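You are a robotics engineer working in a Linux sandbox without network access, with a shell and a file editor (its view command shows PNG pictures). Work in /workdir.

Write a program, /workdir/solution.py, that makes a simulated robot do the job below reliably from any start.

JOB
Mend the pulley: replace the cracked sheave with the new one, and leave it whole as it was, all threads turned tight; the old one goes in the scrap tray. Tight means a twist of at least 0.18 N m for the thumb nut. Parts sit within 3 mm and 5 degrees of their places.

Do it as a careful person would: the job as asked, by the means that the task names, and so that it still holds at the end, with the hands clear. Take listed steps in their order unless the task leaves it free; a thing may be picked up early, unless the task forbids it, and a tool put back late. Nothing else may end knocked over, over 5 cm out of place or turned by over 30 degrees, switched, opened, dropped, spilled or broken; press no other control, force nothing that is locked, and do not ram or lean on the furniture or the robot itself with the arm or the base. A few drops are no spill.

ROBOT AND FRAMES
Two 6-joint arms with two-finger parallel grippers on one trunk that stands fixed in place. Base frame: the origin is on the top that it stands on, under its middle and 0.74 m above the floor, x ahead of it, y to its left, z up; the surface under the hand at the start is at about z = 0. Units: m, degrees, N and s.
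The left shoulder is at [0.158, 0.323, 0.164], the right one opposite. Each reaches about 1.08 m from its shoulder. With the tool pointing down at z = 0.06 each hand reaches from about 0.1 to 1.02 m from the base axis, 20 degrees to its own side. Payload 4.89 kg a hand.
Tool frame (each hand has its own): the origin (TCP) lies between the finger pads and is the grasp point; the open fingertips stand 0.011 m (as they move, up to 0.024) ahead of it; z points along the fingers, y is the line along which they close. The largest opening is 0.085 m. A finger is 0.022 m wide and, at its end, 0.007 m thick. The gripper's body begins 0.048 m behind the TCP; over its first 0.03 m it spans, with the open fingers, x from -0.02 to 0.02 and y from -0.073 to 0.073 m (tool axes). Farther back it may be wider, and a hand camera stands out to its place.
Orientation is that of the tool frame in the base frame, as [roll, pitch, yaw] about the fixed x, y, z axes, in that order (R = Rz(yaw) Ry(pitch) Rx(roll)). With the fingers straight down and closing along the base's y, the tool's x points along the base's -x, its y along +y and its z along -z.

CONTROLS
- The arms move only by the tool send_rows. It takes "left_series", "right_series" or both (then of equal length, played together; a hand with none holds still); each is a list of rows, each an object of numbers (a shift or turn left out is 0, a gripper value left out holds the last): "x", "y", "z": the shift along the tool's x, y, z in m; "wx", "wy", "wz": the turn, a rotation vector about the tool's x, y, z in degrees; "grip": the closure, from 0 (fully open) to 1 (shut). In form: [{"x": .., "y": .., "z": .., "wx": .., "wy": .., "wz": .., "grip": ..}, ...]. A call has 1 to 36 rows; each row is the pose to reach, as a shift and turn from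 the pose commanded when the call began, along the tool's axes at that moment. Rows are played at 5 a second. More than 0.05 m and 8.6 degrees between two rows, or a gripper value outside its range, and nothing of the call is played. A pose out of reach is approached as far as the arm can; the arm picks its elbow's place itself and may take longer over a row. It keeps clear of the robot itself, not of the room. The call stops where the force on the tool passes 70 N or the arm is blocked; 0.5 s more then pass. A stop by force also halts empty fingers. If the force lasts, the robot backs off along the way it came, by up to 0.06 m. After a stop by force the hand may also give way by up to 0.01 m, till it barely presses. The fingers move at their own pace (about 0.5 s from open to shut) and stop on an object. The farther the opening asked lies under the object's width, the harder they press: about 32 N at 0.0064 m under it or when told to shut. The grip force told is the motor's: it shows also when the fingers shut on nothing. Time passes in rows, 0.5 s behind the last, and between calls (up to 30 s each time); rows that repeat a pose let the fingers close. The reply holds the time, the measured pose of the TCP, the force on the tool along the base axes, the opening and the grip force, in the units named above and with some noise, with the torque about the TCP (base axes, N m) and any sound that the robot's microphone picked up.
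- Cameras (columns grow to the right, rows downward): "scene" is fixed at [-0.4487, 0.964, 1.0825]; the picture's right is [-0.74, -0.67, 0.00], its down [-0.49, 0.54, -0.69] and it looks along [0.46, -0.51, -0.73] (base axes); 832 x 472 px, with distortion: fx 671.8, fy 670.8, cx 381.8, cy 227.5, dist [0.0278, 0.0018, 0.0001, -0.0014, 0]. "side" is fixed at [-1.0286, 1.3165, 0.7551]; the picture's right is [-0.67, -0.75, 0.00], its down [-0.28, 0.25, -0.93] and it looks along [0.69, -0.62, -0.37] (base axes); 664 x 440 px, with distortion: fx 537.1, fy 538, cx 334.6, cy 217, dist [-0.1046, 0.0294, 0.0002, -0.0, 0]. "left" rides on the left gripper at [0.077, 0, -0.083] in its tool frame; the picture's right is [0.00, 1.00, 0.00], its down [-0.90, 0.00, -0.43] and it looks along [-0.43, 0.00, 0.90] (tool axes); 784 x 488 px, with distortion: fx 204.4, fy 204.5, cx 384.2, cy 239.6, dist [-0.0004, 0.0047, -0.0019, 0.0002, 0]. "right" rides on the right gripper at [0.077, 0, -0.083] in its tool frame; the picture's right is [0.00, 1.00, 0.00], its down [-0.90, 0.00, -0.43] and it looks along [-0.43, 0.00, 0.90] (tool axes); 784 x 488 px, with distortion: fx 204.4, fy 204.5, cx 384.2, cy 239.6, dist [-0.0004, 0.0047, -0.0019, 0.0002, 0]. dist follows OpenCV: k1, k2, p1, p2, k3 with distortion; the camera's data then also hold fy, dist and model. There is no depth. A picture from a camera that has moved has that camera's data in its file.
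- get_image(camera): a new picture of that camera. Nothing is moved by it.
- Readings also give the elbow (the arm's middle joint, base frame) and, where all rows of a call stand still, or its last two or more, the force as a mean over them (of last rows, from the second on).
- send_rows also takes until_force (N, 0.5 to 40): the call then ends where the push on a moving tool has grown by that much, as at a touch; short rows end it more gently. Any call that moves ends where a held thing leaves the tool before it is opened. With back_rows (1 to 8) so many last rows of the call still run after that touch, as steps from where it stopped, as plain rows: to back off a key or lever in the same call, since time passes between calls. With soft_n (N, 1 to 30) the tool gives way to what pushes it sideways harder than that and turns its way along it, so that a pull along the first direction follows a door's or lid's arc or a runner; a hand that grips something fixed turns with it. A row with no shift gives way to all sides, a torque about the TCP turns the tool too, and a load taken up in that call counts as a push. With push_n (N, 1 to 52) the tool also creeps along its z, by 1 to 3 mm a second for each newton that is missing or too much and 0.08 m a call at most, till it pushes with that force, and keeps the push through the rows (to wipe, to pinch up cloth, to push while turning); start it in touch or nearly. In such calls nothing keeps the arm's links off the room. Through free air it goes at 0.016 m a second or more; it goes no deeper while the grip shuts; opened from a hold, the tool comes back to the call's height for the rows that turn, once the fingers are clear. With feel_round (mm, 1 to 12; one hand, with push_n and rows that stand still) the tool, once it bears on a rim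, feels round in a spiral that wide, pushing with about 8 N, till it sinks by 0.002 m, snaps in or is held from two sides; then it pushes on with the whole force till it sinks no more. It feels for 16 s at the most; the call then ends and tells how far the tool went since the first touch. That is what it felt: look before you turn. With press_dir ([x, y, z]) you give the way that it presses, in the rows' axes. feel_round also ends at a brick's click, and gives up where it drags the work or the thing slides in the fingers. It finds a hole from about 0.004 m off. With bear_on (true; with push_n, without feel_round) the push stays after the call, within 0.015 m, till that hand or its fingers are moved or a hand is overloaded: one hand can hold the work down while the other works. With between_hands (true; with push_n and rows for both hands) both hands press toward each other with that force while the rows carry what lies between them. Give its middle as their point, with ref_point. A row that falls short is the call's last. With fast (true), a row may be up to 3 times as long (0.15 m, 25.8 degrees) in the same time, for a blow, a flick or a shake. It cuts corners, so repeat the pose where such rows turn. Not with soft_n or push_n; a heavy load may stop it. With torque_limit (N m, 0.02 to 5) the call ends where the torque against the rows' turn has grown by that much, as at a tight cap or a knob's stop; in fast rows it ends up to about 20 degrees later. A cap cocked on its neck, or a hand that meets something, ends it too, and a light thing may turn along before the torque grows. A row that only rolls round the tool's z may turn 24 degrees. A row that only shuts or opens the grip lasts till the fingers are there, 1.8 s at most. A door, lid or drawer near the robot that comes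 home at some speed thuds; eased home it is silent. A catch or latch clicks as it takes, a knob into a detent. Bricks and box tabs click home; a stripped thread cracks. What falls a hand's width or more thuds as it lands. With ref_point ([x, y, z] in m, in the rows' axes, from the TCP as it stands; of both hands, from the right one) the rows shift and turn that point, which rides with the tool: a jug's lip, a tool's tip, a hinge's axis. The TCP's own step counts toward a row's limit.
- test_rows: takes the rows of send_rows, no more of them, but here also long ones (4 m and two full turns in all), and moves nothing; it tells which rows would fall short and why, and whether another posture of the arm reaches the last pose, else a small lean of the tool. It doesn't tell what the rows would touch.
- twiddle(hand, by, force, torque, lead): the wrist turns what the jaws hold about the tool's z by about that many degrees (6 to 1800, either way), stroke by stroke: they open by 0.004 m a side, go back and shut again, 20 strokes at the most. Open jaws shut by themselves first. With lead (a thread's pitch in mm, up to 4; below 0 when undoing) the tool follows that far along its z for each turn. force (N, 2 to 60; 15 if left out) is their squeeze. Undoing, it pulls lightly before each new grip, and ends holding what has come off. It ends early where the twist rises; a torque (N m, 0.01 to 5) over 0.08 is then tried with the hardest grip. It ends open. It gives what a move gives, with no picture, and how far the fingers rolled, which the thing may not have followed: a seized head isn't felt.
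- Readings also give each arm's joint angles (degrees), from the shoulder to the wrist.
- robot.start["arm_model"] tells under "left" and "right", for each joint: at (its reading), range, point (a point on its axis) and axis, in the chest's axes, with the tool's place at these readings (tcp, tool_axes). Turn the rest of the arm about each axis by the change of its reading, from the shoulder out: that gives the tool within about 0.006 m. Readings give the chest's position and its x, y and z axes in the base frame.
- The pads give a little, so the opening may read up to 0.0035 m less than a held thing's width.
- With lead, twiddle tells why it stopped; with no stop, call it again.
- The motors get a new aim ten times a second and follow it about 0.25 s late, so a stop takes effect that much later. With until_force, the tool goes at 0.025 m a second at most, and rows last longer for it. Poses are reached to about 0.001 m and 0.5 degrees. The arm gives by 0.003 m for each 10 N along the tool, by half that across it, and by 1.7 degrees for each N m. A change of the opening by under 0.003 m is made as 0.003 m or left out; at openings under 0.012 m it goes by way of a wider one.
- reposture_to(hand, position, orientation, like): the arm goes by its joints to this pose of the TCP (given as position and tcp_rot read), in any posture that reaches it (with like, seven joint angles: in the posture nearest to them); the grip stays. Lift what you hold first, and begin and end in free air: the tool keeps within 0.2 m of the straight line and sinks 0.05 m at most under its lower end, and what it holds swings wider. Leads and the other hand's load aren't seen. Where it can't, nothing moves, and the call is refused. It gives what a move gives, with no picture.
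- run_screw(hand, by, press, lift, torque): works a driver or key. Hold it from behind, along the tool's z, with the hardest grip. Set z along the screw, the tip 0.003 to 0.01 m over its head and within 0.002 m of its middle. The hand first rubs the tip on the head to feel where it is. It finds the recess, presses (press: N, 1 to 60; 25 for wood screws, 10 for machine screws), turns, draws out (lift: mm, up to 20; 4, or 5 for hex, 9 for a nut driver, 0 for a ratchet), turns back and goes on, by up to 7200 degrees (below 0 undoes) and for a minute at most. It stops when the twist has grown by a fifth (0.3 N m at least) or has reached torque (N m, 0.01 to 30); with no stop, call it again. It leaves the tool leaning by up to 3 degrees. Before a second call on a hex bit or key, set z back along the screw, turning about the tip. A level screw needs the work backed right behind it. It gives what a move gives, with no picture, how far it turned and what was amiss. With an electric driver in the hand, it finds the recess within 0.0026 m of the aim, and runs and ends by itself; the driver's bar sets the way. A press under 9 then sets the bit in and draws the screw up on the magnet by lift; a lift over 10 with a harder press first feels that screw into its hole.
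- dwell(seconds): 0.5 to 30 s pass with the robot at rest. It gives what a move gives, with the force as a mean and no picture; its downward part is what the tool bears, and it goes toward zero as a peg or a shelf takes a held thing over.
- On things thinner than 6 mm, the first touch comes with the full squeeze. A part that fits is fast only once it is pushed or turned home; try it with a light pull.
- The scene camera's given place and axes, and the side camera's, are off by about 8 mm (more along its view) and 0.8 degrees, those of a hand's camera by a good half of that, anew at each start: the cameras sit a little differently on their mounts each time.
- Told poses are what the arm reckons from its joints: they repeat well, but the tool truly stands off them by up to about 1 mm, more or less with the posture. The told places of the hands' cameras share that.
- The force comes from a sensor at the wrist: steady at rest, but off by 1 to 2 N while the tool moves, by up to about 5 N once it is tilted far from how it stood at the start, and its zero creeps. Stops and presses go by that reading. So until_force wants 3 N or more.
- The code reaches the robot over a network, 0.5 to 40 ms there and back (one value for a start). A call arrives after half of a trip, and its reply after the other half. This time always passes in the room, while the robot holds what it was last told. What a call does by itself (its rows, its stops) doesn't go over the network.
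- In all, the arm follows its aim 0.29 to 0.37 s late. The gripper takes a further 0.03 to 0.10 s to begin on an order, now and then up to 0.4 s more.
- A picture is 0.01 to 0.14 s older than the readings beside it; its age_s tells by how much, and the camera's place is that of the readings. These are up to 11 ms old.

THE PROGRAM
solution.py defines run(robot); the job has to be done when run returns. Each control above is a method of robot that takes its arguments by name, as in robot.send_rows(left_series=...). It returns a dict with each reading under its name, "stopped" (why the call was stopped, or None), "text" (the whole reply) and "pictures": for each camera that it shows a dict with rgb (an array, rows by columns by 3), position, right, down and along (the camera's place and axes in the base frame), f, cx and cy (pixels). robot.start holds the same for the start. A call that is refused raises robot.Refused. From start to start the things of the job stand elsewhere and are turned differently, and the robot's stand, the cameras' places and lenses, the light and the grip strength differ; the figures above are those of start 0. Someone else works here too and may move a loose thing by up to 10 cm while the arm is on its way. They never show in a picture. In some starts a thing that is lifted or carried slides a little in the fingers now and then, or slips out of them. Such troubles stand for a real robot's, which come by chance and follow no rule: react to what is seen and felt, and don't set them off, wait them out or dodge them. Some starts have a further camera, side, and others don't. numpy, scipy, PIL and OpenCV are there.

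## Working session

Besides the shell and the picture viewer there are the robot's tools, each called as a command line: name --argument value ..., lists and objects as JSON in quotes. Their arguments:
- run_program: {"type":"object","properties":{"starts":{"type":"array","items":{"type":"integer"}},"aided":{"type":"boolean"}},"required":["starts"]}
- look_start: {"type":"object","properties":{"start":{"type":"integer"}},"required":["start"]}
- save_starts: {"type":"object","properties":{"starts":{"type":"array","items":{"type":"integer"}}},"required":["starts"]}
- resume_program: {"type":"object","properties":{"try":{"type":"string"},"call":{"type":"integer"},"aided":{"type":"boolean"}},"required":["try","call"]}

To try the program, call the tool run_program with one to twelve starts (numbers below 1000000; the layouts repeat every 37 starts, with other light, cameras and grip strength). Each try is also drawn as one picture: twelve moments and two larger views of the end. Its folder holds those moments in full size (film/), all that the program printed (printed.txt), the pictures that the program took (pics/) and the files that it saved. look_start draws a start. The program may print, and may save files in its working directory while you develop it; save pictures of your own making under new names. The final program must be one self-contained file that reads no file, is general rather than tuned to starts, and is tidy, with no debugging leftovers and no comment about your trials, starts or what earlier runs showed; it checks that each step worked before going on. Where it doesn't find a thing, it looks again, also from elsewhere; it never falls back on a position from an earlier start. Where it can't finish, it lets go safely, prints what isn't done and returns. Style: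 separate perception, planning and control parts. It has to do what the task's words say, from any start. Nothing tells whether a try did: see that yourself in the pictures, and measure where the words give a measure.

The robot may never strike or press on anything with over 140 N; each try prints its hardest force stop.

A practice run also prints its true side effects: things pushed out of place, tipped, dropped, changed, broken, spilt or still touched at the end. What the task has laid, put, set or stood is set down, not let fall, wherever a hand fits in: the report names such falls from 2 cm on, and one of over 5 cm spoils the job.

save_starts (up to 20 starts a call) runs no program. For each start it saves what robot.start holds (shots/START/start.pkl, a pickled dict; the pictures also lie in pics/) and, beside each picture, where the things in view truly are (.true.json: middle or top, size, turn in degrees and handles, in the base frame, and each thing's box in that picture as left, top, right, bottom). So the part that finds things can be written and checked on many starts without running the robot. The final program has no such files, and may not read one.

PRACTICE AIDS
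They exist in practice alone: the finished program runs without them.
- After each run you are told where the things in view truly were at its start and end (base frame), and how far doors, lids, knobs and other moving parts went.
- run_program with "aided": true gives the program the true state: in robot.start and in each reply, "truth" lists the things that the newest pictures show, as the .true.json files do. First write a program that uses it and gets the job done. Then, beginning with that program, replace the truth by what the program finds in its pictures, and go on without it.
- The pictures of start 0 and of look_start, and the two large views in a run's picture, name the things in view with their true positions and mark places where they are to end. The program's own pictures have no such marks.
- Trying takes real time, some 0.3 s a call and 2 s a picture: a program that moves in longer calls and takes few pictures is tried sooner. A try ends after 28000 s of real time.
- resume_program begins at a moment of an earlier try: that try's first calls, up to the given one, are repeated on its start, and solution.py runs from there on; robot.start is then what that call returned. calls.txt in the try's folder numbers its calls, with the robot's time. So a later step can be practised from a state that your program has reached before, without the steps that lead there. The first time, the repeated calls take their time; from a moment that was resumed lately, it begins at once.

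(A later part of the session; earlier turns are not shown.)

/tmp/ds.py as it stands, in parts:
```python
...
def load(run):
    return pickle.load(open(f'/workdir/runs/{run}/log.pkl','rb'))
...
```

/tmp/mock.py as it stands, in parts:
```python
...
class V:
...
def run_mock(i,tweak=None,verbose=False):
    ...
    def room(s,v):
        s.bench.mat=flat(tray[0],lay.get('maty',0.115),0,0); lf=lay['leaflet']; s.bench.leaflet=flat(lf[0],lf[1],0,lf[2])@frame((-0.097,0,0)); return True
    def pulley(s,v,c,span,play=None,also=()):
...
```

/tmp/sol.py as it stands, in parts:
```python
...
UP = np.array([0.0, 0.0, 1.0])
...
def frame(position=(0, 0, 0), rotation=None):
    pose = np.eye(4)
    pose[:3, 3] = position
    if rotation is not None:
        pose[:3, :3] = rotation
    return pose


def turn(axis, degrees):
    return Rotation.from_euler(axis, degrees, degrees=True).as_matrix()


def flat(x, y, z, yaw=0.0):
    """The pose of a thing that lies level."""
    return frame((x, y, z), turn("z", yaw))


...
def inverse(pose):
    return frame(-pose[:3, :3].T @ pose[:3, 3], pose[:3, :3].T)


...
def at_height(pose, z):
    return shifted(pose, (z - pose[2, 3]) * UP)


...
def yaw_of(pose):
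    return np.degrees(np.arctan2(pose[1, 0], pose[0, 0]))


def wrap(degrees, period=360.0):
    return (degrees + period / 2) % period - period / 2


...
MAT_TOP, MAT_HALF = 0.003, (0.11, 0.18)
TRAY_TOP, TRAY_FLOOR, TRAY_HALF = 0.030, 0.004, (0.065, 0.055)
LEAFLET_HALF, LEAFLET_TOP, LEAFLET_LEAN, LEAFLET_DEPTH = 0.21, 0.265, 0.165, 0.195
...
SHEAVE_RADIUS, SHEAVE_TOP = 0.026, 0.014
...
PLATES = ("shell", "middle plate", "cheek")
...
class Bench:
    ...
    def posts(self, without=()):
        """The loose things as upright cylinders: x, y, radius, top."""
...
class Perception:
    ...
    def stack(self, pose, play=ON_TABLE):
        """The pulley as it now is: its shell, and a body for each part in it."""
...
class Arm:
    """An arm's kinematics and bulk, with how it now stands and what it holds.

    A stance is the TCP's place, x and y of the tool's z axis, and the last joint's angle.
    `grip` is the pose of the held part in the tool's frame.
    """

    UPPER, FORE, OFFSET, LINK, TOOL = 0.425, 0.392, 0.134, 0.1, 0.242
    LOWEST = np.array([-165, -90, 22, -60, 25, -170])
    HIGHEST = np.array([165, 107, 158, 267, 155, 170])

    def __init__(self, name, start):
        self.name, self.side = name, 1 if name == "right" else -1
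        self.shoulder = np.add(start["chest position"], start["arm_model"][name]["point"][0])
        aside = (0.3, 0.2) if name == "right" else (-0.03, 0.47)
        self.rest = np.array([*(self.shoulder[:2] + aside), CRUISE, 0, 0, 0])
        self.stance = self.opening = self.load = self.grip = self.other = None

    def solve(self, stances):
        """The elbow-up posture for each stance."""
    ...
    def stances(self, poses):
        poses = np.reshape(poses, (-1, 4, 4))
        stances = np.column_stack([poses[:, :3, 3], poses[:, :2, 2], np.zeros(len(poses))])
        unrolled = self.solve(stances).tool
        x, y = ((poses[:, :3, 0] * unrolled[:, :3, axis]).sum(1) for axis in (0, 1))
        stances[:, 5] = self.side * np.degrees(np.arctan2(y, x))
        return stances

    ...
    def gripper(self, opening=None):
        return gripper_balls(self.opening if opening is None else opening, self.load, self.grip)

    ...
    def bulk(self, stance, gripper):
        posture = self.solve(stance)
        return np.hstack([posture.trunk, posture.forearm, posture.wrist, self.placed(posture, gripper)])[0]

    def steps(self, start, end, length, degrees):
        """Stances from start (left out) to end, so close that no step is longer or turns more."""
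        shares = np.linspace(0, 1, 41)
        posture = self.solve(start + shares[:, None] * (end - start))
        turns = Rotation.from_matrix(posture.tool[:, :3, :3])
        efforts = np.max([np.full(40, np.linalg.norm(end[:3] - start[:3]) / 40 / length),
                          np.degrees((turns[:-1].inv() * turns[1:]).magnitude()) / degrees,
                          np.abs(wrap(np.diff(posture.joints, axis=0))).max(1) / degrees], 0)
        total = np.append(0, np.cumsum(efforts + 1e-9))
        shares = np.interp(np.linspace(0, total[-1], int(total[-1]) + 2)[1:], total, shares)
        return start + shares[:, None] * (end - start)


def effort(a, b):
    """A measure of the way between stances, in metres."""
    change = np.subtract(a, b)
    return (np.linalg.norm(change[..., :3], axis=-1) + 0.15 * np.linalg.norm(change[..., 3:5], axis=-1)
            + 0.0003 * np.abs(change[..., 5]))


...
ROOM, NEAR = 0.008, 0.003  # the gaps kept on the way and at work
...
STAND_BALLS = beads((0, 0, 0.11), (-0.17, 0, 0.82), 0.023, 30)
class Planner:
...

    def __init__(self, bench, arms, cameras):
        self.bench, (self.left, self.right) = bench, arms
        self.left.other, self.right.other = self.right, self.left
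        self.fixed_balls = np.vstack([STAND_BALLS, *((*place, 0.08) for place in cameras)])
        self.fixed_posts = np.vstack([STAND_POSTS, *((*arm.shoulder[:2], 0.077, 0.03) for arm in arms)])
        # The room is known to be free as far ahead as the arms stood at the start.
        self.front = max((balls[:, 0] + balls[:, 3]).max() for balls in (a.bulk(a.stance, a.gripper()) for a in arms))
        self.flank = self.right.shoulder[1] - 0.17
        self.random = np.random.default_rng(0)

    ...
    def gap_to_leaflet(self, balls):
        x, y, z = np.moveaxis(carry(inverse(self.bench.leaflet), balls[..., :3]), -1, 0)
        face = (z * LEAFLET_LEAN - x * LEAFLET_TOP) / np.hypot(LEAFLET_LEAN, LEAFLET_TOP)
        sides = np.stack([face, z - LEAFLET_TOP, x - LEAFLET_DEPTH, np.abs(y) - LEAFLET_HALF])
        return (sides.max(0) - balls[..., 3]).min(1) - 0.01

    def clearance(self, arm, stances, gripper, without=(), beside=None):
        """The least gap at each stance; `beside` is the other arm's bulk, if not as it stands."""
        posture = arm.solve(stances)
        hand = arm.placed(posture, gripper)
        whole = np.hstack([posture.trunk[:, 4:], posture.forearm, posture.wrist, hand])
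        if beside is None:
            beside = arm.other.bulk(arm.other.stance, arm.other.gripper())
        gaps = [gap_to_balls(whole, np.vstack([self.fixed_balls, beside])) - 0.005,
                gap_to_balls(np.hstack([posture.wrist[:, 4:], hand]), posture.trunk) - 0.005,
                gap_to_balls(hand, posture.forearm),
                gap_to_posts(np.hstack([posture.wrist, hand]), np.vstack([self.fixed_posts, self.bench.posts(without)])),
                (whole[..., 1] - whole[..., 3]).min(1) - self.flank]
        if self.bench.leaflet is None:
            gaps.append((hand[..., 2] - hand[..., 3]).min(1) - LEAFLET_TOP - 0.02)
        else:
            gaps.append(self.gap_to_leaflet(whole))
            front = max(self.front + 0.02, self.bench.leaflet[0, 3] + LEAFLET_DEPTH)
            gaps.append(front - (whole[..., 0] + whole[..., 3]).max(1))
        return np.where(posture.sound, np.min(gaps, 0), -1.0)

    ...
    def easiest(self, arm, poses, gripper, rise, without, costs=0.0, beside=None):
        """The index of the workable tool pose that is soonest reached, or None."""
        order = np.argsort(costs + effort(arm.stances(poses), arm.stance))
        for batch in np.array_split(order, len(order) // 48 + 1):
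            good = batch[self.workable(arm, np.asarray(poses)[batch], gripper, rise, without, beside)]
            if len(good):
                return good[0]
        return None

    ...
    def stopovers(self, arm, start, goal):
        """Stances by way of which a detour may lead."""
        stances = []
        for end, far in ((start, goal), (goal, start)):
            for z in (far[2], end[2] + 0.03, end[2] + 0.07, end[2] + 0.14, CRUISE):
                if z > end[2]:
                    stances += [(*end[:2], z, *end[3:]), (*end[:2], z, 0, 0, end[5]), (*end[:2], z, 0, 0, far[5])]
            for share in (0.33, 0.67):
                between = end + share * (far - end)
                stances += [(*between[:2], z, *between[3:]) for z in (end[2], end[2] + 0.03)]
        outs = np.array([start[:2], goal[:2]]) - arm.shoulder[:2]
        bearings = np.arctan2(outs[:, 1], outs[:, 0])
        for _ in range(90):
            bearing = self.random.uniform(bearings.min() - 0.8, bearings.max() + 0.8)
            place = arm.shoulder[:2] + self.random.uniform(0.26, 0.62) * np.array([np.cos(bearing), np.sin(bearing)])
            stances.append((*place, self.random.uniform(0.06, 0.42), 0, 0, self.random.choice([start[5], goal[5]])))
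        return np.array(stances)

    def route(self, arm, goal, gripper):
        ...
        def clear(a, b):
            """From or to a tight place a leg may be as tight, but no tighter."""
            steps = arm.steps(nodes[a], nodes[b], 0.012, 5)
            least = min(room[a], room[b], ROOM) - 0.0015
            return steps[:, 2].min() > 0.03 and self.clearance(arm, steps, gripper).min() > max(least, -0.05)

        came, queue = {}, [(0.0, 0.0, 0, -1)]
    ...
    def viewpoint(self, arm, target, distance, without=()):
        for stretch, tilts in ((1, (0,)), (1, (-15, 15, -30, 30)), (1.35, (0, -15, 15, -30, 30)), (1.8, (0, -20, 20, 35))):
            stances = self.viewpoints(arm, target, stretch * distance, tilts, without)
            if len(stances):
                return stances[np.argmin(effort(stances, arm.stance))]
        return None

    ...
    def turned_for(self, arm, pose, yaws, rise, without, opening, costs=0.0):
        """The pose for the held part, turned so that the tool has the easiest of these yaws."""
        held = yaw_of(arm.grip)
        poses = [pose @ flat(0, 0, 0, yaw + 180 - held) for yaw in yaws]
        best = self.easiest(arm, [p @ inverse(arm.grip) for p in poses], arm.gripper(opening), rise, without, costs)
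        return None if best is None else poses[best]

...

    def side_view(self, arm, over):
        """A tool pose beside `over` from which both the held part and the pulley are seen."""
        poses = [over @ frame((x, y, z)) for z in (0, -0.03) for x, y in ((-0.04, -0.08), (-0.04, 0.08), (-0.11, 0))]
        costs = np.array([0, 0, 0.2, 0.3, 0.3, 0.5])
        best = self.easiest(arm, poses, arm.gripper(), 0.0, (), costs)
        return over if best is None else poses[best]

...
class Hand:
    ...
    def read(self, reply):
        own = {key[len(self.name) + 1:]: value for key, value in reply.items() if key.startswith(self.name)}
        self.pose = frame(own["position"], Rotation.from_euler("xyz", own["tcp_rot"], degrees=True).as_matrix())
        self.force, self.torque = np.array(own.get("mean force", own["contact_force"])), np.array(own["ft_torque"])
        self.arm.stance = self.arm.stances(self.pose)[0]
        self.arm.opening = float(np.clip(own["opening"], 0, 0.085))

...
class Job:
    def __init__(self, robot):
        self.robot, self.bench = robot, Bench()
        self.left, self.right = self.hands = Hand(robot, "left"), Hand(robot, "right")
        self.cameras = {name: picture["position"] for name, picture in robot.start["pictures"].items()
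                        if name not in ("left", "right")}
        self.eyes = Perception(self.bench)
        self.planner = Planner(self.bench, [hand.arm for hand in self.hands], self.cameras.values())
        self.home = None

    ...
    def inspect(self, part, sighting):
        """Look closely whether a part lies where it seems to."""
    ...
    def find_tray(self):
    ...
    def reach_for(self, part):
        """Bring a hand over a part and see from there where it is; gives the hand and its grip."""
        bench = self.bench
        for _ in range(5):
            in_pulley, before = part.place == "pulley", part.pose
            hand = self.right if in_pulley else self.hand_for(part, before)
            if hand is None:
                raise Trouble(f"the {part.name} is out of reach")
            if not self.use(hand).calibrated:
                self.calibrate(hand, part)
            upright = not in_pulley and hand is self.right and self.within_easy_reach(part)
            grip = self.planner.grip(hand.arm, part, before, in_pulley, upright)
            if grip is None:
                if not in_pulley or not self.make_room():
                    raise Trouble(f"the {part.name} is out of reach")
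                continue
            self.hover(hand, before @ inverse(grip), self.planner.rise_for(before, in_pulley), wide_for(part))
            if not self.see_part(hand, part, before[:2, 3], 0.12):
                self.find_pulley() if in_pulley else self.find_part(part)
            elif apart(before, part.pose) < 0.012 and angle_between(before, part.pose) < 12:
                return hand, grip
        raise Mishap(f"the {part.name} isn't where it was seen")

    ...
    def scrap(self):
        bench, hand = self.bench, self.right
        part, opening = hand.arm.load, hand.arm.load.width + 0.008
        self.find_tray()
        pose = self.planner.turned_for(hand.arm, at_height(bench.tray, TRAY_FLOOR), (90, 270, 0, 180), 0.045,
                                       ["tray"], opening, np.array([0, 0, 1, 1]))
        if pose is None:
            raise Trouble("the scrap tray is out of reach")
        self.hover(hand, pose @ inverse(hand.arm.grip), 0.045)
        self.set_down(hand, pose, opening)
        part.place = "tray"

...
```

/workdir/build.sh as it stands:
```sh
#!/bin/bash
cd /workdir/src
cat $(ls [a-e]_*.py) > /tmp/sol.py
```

```bash
cd /workdir; python3 - <<'E'
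def sub(p,*pairs):
    s=open(p).read()
    for a,b in pairs:
        assert s.count(a)==1,(s.count(a),a)
        s=s.replace(a,b)
    open(p,'w').write(s)
import inspect
open('/tmp/ed.py','w').write('''def sub(p,*pairs):
    p='/workdir/src/'+{'a':'a_base','b':'b_vision','c':'c_plan','d':'d_control','e':'e_task'}[p]+'.py'
    s=open(p).read()
    for a,b in pairs:
        assert s.count(a)==1,(s.count(a),a)
        s=s.replace(a,b)
    open(p,'w').write(s)
def between(p,start,end,new):
    p='/workdir/src/'+{'a':'a_base','b':'b_vision','c':'c_plan','d':'d_control','e':'e_task'}[p]+'.py'
    s=open(p).read(); assert s.count(start)==1,(s.count(start),start)
    i=s.index(start); j=len(s) if end is None else s.index(end,i+1)
    open(p,'w').write(s[:i]+new+s[j:])
''')
E
cd /tmp; python3 - <<'E'
from ed import *
sub('a',("TRAY_TOP, TRAY_FLOOR,","WALL_AHEAD, WALL_RIGHT = 0.43, 0.695  # from the middle of the mat\nTRAY_TOP, TRAY_FLOOR,"))
sub('c',
("np.array([-165, -90, 22, -60, 25, -170])","np.array([-168, -90, 22, -60, 25, -170])"),
("np.array([165, 107, 158, 267, 155, 170])","np.array([168, 107, 162, 267, 155, 170])"),
("(-0.03, 0.47)","(-0.03, 0.42)"),
("def __init__(self, bench, arms, cameras):","def __init__(self, bench, arms):"),
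("        self.fixed_balls = np.vstack([STAND_BALLS, *((*place, 0.08) for place in cameras)])\n",""),
("""        # The room is known to be free as far ahead as the arms stood at the start.
        self.front = max((balls[:, 0] + balls[:, 3]).max() for balls in (a.bulk(a.stance, a.gripper()) for a in arms))
        self.flank = self.right.shoulder[1] - 0.17
""","""        # Till the mat is found, the room is known to be free only as far as the arms first stood.
        balls = np.vstack([arm.bulk(arm.stance, arm.gripper()) for arm in arms])
        self.first_span = (balls[:, 0] + balls[:, 3]).max() + 0.02, (balls[:, 1] - balls[:, 3]).min() - 0.05
"""),
("np.vstack([self.fixed_balls, beside])","np.vstack([STAND_BALLS, beside])"),
("""self.bench.posts(without)])),
                (whole[..., 1] - whole[..., 3]).min(1) - self.flank]
        if self.bench.leaflet is None:
            gaps.append((hand[..., 2] - hand[..., 3]).min(1) - LEAFLET_TOP - 0.02)
        else:
            gaps.append(self.gap_to_leaflet(whole))
            front = max(self.front + 0.02, self.bench.leaflet[0, 3] + LEAFLET_DEPTH)
            gaps.append(front - (whole[..., 0] + whole[..., 3]).max(1))
""","""self.bench.posts(without)]))]
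        if self.bench.mat is None:
            front, flank = self.first_span
            gaps.append((hand[..., 2] - hand[..., 3]).min(1) - LEAFLET_TOP - 0.02)
        else:
            front, flank = self.bench.mat[:2, 3] + (WALL_AHEAD, -WALL_RIGHT)
            gaps.append(self.gap_to_leaflet(whole))
        gaps += [front - (whole[..., 0] + whole[..., 3]).max(1), (whole[..., 1] - whole[..., 3]).min(1) - flank]
"""),
("order = np.argsort(costs + effort(arm.stances(poses), arm.stance))","order = np.argsort(costs + arm.efforts(arm.stances(poses)))"),
("return stances[np.argmin(effort(stances, arm.stance))]","return stances[np.argmin(arm.efforts(stances))]"),
("""    def steps(self, start, end, length, degrees):""","""    def efforts(self, stances):
        \"\"\"How far it is to each stance; the base joint can't turn through its back.\"\"\"
        swings = self.solve(stances).joints[:, 0] - self.solve(self.stance).joints[0, 0]
        return effort(stances, self.stance) + 0.002 * np.abs(swings)

    def steps(self, start, end, length, degrees):"""),
("""        outs = np.array([start[:2], goal[:2]]) - arm.shoulder[:2]
        bearings = np.arctan2(outs[:, 1], outs[:, 0])
        for _ in range(90):
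            bearing = self.random.uniform(bearings.min() - 0.8, bearings.max() + 0.8)
            place = arm.shoulder[:2] + self.random.uniform(0.26, 0.62) * np.array([np.cos(bearing), np.sin(bearing)])
            stances.append((*place, self.random.uniform(0.06, 0.42), 0, 0, self.random.choice([start[5], goal[5]])))
""","""        headings = arm.side * arm.solve([start, goal]).joints[:, 0]
        for _ in range(100):
            heading = self.random.uniform(headings.min() - 30, headings.max() + 30)
            place = arm.shoulder + turn("z", heading) @ (self.random.uniform(0.2, 0.55), arm.side * arm.OFFSET, 0)
            stances.append((*place[:2], self.random.uniform(0.06, 0.42), 0, 0, self.random.choice([start[5], goal[5]])))
"""),
("""            steps = arm.steps(nodes[a], nodes[b], 0.012, 5)
            least = min(room[a], room[b], ROOM) - 0.0015
            return steps[:, 2].min() > 0.03 and self.clearance(arm, steps, gripper).min() > max(least, -0.05)
""","""            least = max(min(room[a], room[b], ROOM) - 0.0015, -0.05)
            return (self.clearance(arm, np.linspace(nodes[a], nodes[b], 7)[1:-1], gripper).min() > least
                    and self.clearance(arm, arm.steps(nodes[a], nodes[b], 0.012, 5), gripper).min() > least)
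"""),
("""    def side_view(self, arm, over):""","""    def tray_place(self, arm, opening):
        \"\"\"Where the held sheave can be set in the tray, if need be leaning a little from the arm.\"\"\"
        tray, poses, costs = at_height(self.bench.tray, TRAY_FLOOR), [], []
        outward = np.cross(UP, tray[:3, 3] - arm.shoulder)
        for x, y, yaw, lean in itertools.product((0, -0.014, 0.014), (0, -0.012, 0.012), (90, 270), (0, 6, 11)):
            level = tray @ flat(x, y, SHEAVE_RADIUS * np.sin(np.radians(lean)), yaw + 180 - yaw_of(arm.grip))
            spin = Rotation.from_rotvec(np.radians(lean) * outward / np.linalg.norm(outward)).as_matrix()
            poses.append(frame(level[:3, 3], spin @ level[:3, :3]))
            costs.append(10 * np.hypot(x, y) + 0.05 * lean)
        best = self.easiest(arm, [p @ inverse(arm.grip) for p in poses], arm.gripper(opening), 0.045, ["tray"], np.array(costs))
        return None if best is None else poses[best]

    def side_view(self, arm, over):"""))
sub('e',
("""        self.cameras = {name: picture["position"] for name, picture in robot.start["pictures"].items()
                        if name not in ("left", "right")}
""","""        self.cameras = [name for name in robot.start["pictures"] if name not in ("left", "right")]
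"""),
(", self.cameras.values())",")"),
("""        bench, hand = self.bench, self.right
        part, opening = hand.arm.load, hand.arm.load.width + 0.008
        self.find_tray()
        pose = self.planner.turned_for(hand.arm, at_height(bench.tray, TRAY_FLOOR), (90, 270, 0, 180), 0.045,
                                       ["tray"], opening, np.array([0, 0, 1, 1]))
""","""        hand = self.right
        part, opening = hand.arm.load, hand.arm.load.width + 0.008
        self.find_tray()
        pose = self.planner.tray_place(hand.arm, opening)
"""))
E
sed -i "s/lay.get('maty',0.115)/tray[1]+0.28/" mock.py; cd /workdir; ./build.sh; cd /tmp; cat > allmock.sh <<'E'
cd /tmp; (timeout 560 python3 mock.py $(seq 0 2 36) > m0.txt 2>&1 &  timeout 560 python3 mock.py $(seq 1 2 35) > m1.txt 2>&1; wait); sort -n m0.txt m1.txt | cut -c1-230 | sed 's/calls //; s/rows //; s/pics //'
E
bash allmock.sh
```

```text
0 ok 354 2272 37 cpu 12 | l:new(35) 9, r:fir 8, r:sec 11, r:out 27, r:upp 14, r:mid 35 
1 ok 336 2028 34 cpu 7 | SLIDE [ 0.015 -0.   ] 0 True, r:fir 7, r:sec 9, r:out 23, r:upp 14, r:mid 29 
2 ok 315 1932 32 cpu 5 | r:fir 7, r:sec 7, r:out 14, r:upp 11, r:mid 29 
3 ok 329 2026 33 cpu 4 | r:new(35) 8, r:fir 7, r:sec 8, r:out 14, r:upp 14, r:mid 20 
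4 ok 332 2050 33 cpu 5 | r:new(35) 9, r:fir 7, r:sec 8, r:out 16, r:upp 11, r:mid 23 
5 ok 342 2118 36 cpu 6 | l:new(15) 8, r:fir 7, r:sec 9, r:out 15, r:upp 15, r:mid 17 
6 ok 338 2148 37 cpu 6 | l:new(15) 8, r:fir 7, r:sec 9, r:out 18, r:upp 12, r:mid 25 
7 ok 327 2028 33 cpu 4 | r:new(35) 9, r:fir 8, r:sec 10, r:out 15, r:upp 12, r:mid 18 
8 ok 331 2051 33 cpu 5 | r:new(15) 9, r:fir 8, r:sec 9, r:out 12, r:upp 11, r:mid 16 
9 ok 316 1955 32 cpu 4 | r:fir 7, r:sec 8, r:out 14, r:upp 10, r:mid 20 
10 ok 320 1944 32 cpu 5 | r:fir 7, r:sec 7, r:out 13, r:upp 10, r:mid 14 
11 ok 329 2067 33 cpu 4 | r:new(15) 9, r:fir 9, r:sec 9, r:out 16, r:upp 14, r:mid 18 
12 ok 321 1938 32 cpu 5 | r:fir 7, r:sec 7, r:out 13, r:upp 12, r:mid 17 
13 ok 341 2171 37 cpu 7 | l:new(25) 10, r:fir 8, r:sec 8, r:out 17, r:upp 13, r:mid 28 
14 ok 327 2037 33 cpu 5 | r:new(15) 8, r:fir 7, r:sec 9, r:out 15, r:upp 16, r:mid 19 
15 ok 344 2081 36 cpu 8 | SLIDE [-0. -0.] 15 True, r:fir 7, r:sec 7, r:out 15, r:upp 11, r:mid 34, SLIDE [0. 0.] -15 True 
16 ok 328 2012 33 cpu 5 | r:new(25) 9, r:fir 7, r:sec 10, r:out 16, r:upp 12, r:mid 23 
17 ok 331 1996 33 cpu 5 | r:new(35) 9, r:fir 7, r:sec 9, r:out 17, r:upp 14, r:mid 15 
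18 ok 315 1951 32 cpu 5 | r:fir 7, r:sec 7, r:out 14, r:upp 11, r:mid 25 
19 ok 331 2019 33 cpu 5 | r:new(15) 8, r:fir 7, r:sec 9, r:out 16, r:upp 17, r:mid 18 
20 ok 329 2014 33 cpu 5 | r:new(15) 9, r:fir 7, r:sec 10, r:out 15, r:upp 13, r:mid 19 
21 ok 327 2038 33 cpu 6 | r:new(25) 9, r:fir 8, r:sec 9, r:out 15, r:upp 16, r:mid 21 
22 ok 352 2203 37 cpu 6 | r:new(15) 9, SLIDE [0.03  0.075] -0 True, r:fir 8, r:sec 11, r:out 32, r:upp 22, r:mid 36, SLIDE [-0.03  -0.075] -0 True 
23 ok 332 2024 33 cpu 5 | r:new(15) 9, r:fir 7, r:sec 9, r:out 16, r:upp 11, r:mid 17 
24 ok 326 2021 33 cpu 5 | r:new(25) 9, r:fir 7, r:sec 9, r:out 16, r:upp 17, r:mid 20 
25 ok 332 2137 37 cpu 6 | l:new(15) 9, r:fir 9, r:sec 10, r:out 16, r:upp 19, r:mid 22 
26 ok 322 1940 32 cpu 5 | r:fir 7, r:sec 7, r:out 15, r:upp 15, r:mid 16 
27 ok 326 2020 33 cpu 5 | r:new(35) 8, r:fir 7, r:sec 10, r:out 20, r:upp 12, r:mid 21 
28 ok 331 2020 33 cpu 6 | r:new(15) 8, r:fir 7, r:sec 9, r:out 20, r:upp 11, r:mid 23 
29 ok 333 2145 37 cpu 7 | l:new(15) 8, r:fir 7, r:sec 10, r:out 16, r:upp 18, r:mid 25 
30 ok 356 2350 37 cpu 16 | l:new(25) 9, r:fir 9, r:sec 9, r:out 33, r:upp 13, r:mid 41 
31 ok 331 2008 33 cpu 6 | r:new(15) 10, r:fir 7, r:sec 7, r:out 13, r:upp 16, r:mid 16 
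32 ok 341 2118 36 cpu 5 | l:new(15) 9, r:fir 7, r:sec 10, r:out 17, r:upp 17, r:mid 18 
33 ok 328 1990 33 cpu 5 | r:new(15) 9, r:fir 7, r:sec 9, r:out 14, r:upp 12, r:mid 17 
34 ok 320 2022 32 cpu 5 | r:fir 7, r:sec 9, r:out 17, r:upp 11, r:mid 16 
35 ok 321 1975 32 cpu 4 | r:fir 7, r:sec 7, r:out 14, r:upp 10, r:mid 16 
36 ok 337 2153 37 cpu 6 | l:new(15) 9, r:fir 8, r:sec 10, r:out 17, r:upp 18, r:mid 19 
```

```bash
cd /workdir; df -h . | tail -1; ls runs/007_start10 runs/007_start10/pics | head -20; cat > dev/hook.py <<'E'


# ---- dev tracing (not in the final file) ----
import pickle, sys, traceback, inspect, time
_T = open("trace.txt", "w"); _LOG = []; _TRUTH = [[]]; _N = [0]
np.set_printoptions(precision=4, suppress=True, linewidth=220)
def _tr(*a): print(*a, file=_T, flush=True)
def _where():
    names = [f.function for f in inspect.stack(0) if f.function not in ("_where", "_call", "call", "send", "play", "retry", "_w", "run", "_run", "<module>", "advance", "bring", "<genexpr>")]
    return "<".join(names[:4])
class _Robot:
    def __init__(s, r): s.r, s.start, s.Refused = r, r.start, r.Refused; _LOG.append(("start", r.start))
    def __getattr__(s, name):
        def call(**k):
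            rep = getattr(s.r, name)(**k); _N[0] += 1
            keep = dict(rep)
            if rep.get("pictures"):
                keep["pictures"] = {c: {**p, "rgb": cv2.imencode(".png", np.asarray(p["rgb"]))[1]} for c, p in rep["pictures"].items()}
            _LOG.append((name, keep))
            if "truth" in rep and name == "get_image":
                t = rep["truth"]; _TRUTH[0] = t["things"] if isinstance(t, dict) else t
            if name == "send_rows":
                h = "left" if "left_series" in k else "right"
                snd = [l for l in rep["text"].split("\n") if "sound" in l or "hear" in l or "short" in l]
                _tr(_N[0], h[0], _where(), len(k[h + "_series"]), "t%.0f" % rep["time_s"], rep[h + "_position"], "q7", rep[h + "_joint angles"][6], "F", rep.get(h + "_mean force", rep[h + "_contact_force"]), "Tz", rep[h + "_ft_torque"][2], "op", rep[h + "_opening"], "STOP " + rep["stopped"][:90] if rep["stopped"] else "", snd or "")
            else: _tr(_N[0], "PIC", k.get("camera"), _where())
            return rep
        return call
_TN = {"shell": "pulley shell", "cheek": "outer cheek", "nut": "thumb nut"}
def _err(b):
    p = b.pose @ frame((0.0205, 0, 0)) if b.shape == "shell" else b.pose
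    c = [t for t in _TRUTH[0] if t["name"] == _TN.get(b.shape, b.shape)]
    s = "%s %.2f/%d" % (b.shape[:5], b.support, b.seen)
    if not c: return s
    t = min(c, key=lambda t: np.linalg.norm(np.array(t["centre"]) - p[:3, 3]))
    e = (p[:3, 3] - (t["centre"][0], t["centre"][1], t["foot_top_z"][0] if b.shape != "shell" else t["centre"][2] - .0345)) * 1000
    return s + " e(%.1f %.1f %.1f" % tuple(e) + (" %.1f" % wrap(yaw_of(p) - t["yaw"] - 180) if b.shape in PLATES else "") + (" tilt%d" % t["tilt"] if t["tilt"] else "") + ")"
def _wrap(name):
    f = getattr(Perception, name)
    def _w(self, *a, **k):
        r = f(self, *a, **k)
        if name in ("pulley", "part"): _tr("   ", name, r and [np.round([*b.pose[:3, 3], yaw_of(b.pose)], 4) for b in r[0].values()][0], r and "; ".join(_err(b) for b in r[0].values()))
        elif name == "in_hand": _tr("    in_hand", _err(r), np.round(r.offset * [1e3, 1e3, 1e3, 57.3, 57.3, 57.3], 1))
        elif name == "calibrate": _tr("    calibrate", r, np.round(a[0][0][0].mount.offset * [1e3, 1e3, 1e3, 57.3, 57.3, 57.3], 2))
        elif name == "sightings": _tr("    sightings", a[1].name, [tuple(round(float(x), 3) for x in s) for s in r[:3]])
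        elif name == "room": _tr("    room", r, *[np.round([*p[:2, 3], yaw_of(p)], 3) for p in (self.bench.mat, self.bench.leaflet) if p is not None])
        elif name == "tray": _tr("    tray", r, r and np.round([*self.bench.tray[:2, 3], yaw_of(self.bench.tray)], 3))
        return r
    setattr(Perception, name, _w)
for _n in ("pulley", "part", "in_hand", "calibrate", "sightings", "room", "tray"): _wrap(_n)
_print, _run = print, run
def print(*a, **k):
    if "file" not in k: _print("##", *a, file=_T, flush=True)
    _print(*a, **k)
def run(robot):
    try: _run(_Robot(robot))
    except Exception: _print(traceback.format_exc()[-900:]); _tr(traceback.format_exc())
    finally: pickle.dump(_LOG, open("log.pkl", "wb"))
E
cat > build.sh <<'E'
#!/bin/bash
cd /workdir/src
cat $(ls [a-e]_*.py) > /tmp/sol.py
if [ "$1" = dev ]; then cat /tmp/sol.py ../dev/hook.py > ../solution.py; fi
if [ "$1" = final ]; then cp /tmp/sol.py ../solution.py; fi
E
cd /tmp; python3 - <<'E'
from ed import *
sub('c',("(-0.03, 0.42)","(-0.1, 0.41)"))
E
cd /workdir; ./build.sh dev
```

```text
/dev/vda        252G  2.2G   79G   3% /
runs/007_start10:
calls.txt
detail.txt
film
film.png
log.pkl
pics
printed.txt
solution.py

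runs/007_start10/pics:
000_left.json
000_left.png
000_right.json
000_right.png
000_scene.json
000_scene.png
000_side.json
000_side.png
005_right.json
```

run_program --starts '[10,5,2]' --aided true

```text
start 10: the program ran to its end; ended at 855 s after 524 calls; force stops 0; side effects: none; picture: runs/010_start10/film.png
truly, at the start (base frame, m): pulley shell middle [0.293, 0.138, 0.037], turned -74.0 degrees; sheave middle [0.337, 0.423, 0.007], turned 122.0 degrees; middle plate middle [0.299, 0.118, 0.039], turned -74.0 degrees; sheave middle [0.299, 0.118, 0.043], turned -74.0 degrees; outer cheek middle [0.299, 0.118, 0.055], turned -74.0 degrees; thumb nut middle [0.286, 0.162, 0.066], turned -74.0 degrees; thumb nut middle [0.312, 0.074, 0.066], turned -74.0 degrees; cracked sheave middle [0.299, 0.118, 0.019], turned -74.0 degrees; scrap top [0.317, -0.14, 0.004], turned -90.0 degrees; leaflet middle [0.57, 0.08, 0.133], turned -93.0 degrees; scrap tray middle [0.317, -0.14, 0.015], turned -90.0 degrees
truly, at the end (base frame, m): pulley shell middle [0.308, 0.144, 0.037], turned -84.0 degrees; sheave middle [0.31, 0.124, 0.019], turned -177.0 degrees; middle plate middle [0.311, 0.124, 0.039], turned -84.0 degrees; sheave middle [0.31, 0.124, 0.043], turned -98.0 degrees; outer cheek middle [0.311, 0.124, 0.055], turned -84.0 degrees; thumb nut middle [0.305, 0.17, 0.066], turned 34.0 degrees; thumb nut middle [0.316, 0.078, 0.066], turned -123.0 degrees; cracked sheave middle [0.317, -0.142, 0.011], turned -179.0 degrees; scrap top [0.317, -0.14, 0.004], turned -90.0 degrees; scrap tray middle [0.317, -0.14, 0.015], turned -90.0 degrees; leaflet middle [0.57, 0.08, 0.133], turned -93.0 degrees
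The first thumb nut is tight: 0.28 N m.
The second thumb nut is tight: 0.29 N m.
The pulley is mended.

start 5: the program ran to its end; ended at 45 s after 28 calls; force stops 0; side effects: none; picture: runs/010_start5/film.png
truly, at the start (base frame, m): pulley shell middle [0.317, 0.225, 0.037], turned -52.0 degrees; sheave middle [0.2, 0.487, 0.007], turned 159.0 degrees; middle plate middle [0.329, 0.208, 0.039], turned -52.0 degrees; sheave middle [0.329, 0.208, 0.043], turned -52.0 degrees; outer cheek middle [0.329, 0.208, 0.055], turned -52.0 degrees; thumb nut middle [0.301, 0.245, 0.066], turned -52.0 degrees; thumb nut middle [0.357, 0.172, 0.066], turned -52.0 degrees; cracked sheave middle [0.329, 0.208, 0.019], turned -52.0 degrees; scrap top [0.317, -0.14, 0.004], turned -90.0 degrees; leaflet middle [0.552, 0.222, 0.133], turned -85.0 degrees; scrap tray middle [0.317, -0.14, 0.015], turned -90.0 degrees
truly, at the end (base frame, m): pulley shell middle [0.317, 0.225, 0.037], turned -52.0 degrees; sheave middle [0.2, 0.487, 0.007], turned 159.0 degrees; middle plate middle [0.329, 0.208, 0.039], turned -52.0 degrees; sheave middle [0.329, 0.208, 0.043], turned -52.0 degrees; outer cheek middle [0.329, 0.208, 0.055], turned -52.0 degrees; thumb nut middle [0.301, 0.245, 0.066], turned -52.0 degrees; thumb nut middle [0.357, 0.172, 0.066], turned -52.0 degrees; cracked sheave middle [0.329, 0.208, 0.019], turned -52.0 degrees; scrap top [0.317, -0.14, 0.004], turned -90.0 degrees; scrap tray middle [0.317, -0.14, 0.015], turned -90.0 degrees
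Mishap: the left hand was stopped on its way.
Mishap: the left hand was stopped on its way.
Mishap: the left hand was stopped on its way.
Mishap: the left hand was stopped on its way.
Stopped: the left hand was stopped on its way. Not done: find the things; take the pulley apart; put the cracked sheave in the scrap tray; put the pulley together with the new sheave; turn the thumb nuts tight; leave the pulley in its place and check it.
Mishap: the left hand was stopped on its way.
Mishap: the left hand was stopped on its way.
Mishap: the left hand was stopped on its way.
Mishap: the left hand was stopped on its way.
The hands couldn't be taken clear: the left hand was stopped on its way.

start 2: the program ran to its end; ended at 475 s after 302 calls; force stops 0; side effects: none; picture: runs/010_start2/film.png
truly, at the start (base frame, m): pulley shell middle [0.259, 0.11, 0.037], turned -108.0 degrees; sheave middle [0.079, 0.196, 0.007], turned 67.0 degrees; middle plate middle [0.253, 0.09, 0.039], turned -108.0 degrees; outer cheek middle [0.253, 0.09, 0.055], turned -108.0 degrees; thumb nut middle [0.267, 0.134, 0.066], turned -108.0 degrees; thumb nut middle [0.239, 0.046, 0.066], turned -108.0 degrees; cracked sheave middle [0.253, 0.09, 0.019], turned -108.0 degrees; scrap top [0.267, -0.14, 0.004], turned -90.0 degrees; leaflet middle [0.534, 0.131, 0.133], turned -91.0 degrees; scrap tray middle [0.267, -0.14, 0.015], turned -90.0 degrees
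truly, at the end (base frame, m): pulley shell middle [0.273, 0.108, 0.037], turned -74.0 degrees; sheave middle [0.279, 0.088, 0.019], turned 131.0 degrees; middle plate middle [0.279, 0.088, 0.039], turned -74.0 degrees; sheave middle [0.279, 0.088, 0.043], turned -73.0 degrees; outer cheek middle [0.279, 0.088, 0.056], turned -74.0 degrees; thumb nut middle [0.181, 0.096, 0.01], turned -47.0 degrees; thumb nut middle [0.327, 0.073, 0.01], turned -77.0 degrees; cracked sheave middle [0.268, -0.141, 0.011], turned -179.0 degrees; scrap top [0.267, -0.14, 0.004], turned -90.0 degrees; scrap tray middle [0.267, -0.14, 0.015], turned -90.0 degrees
Stopped: the first thumb nut is out of reach. Not done: put the pulley together with the new sheave; turn the thumb nuts tight; leave the pulley in its place and check it.
```

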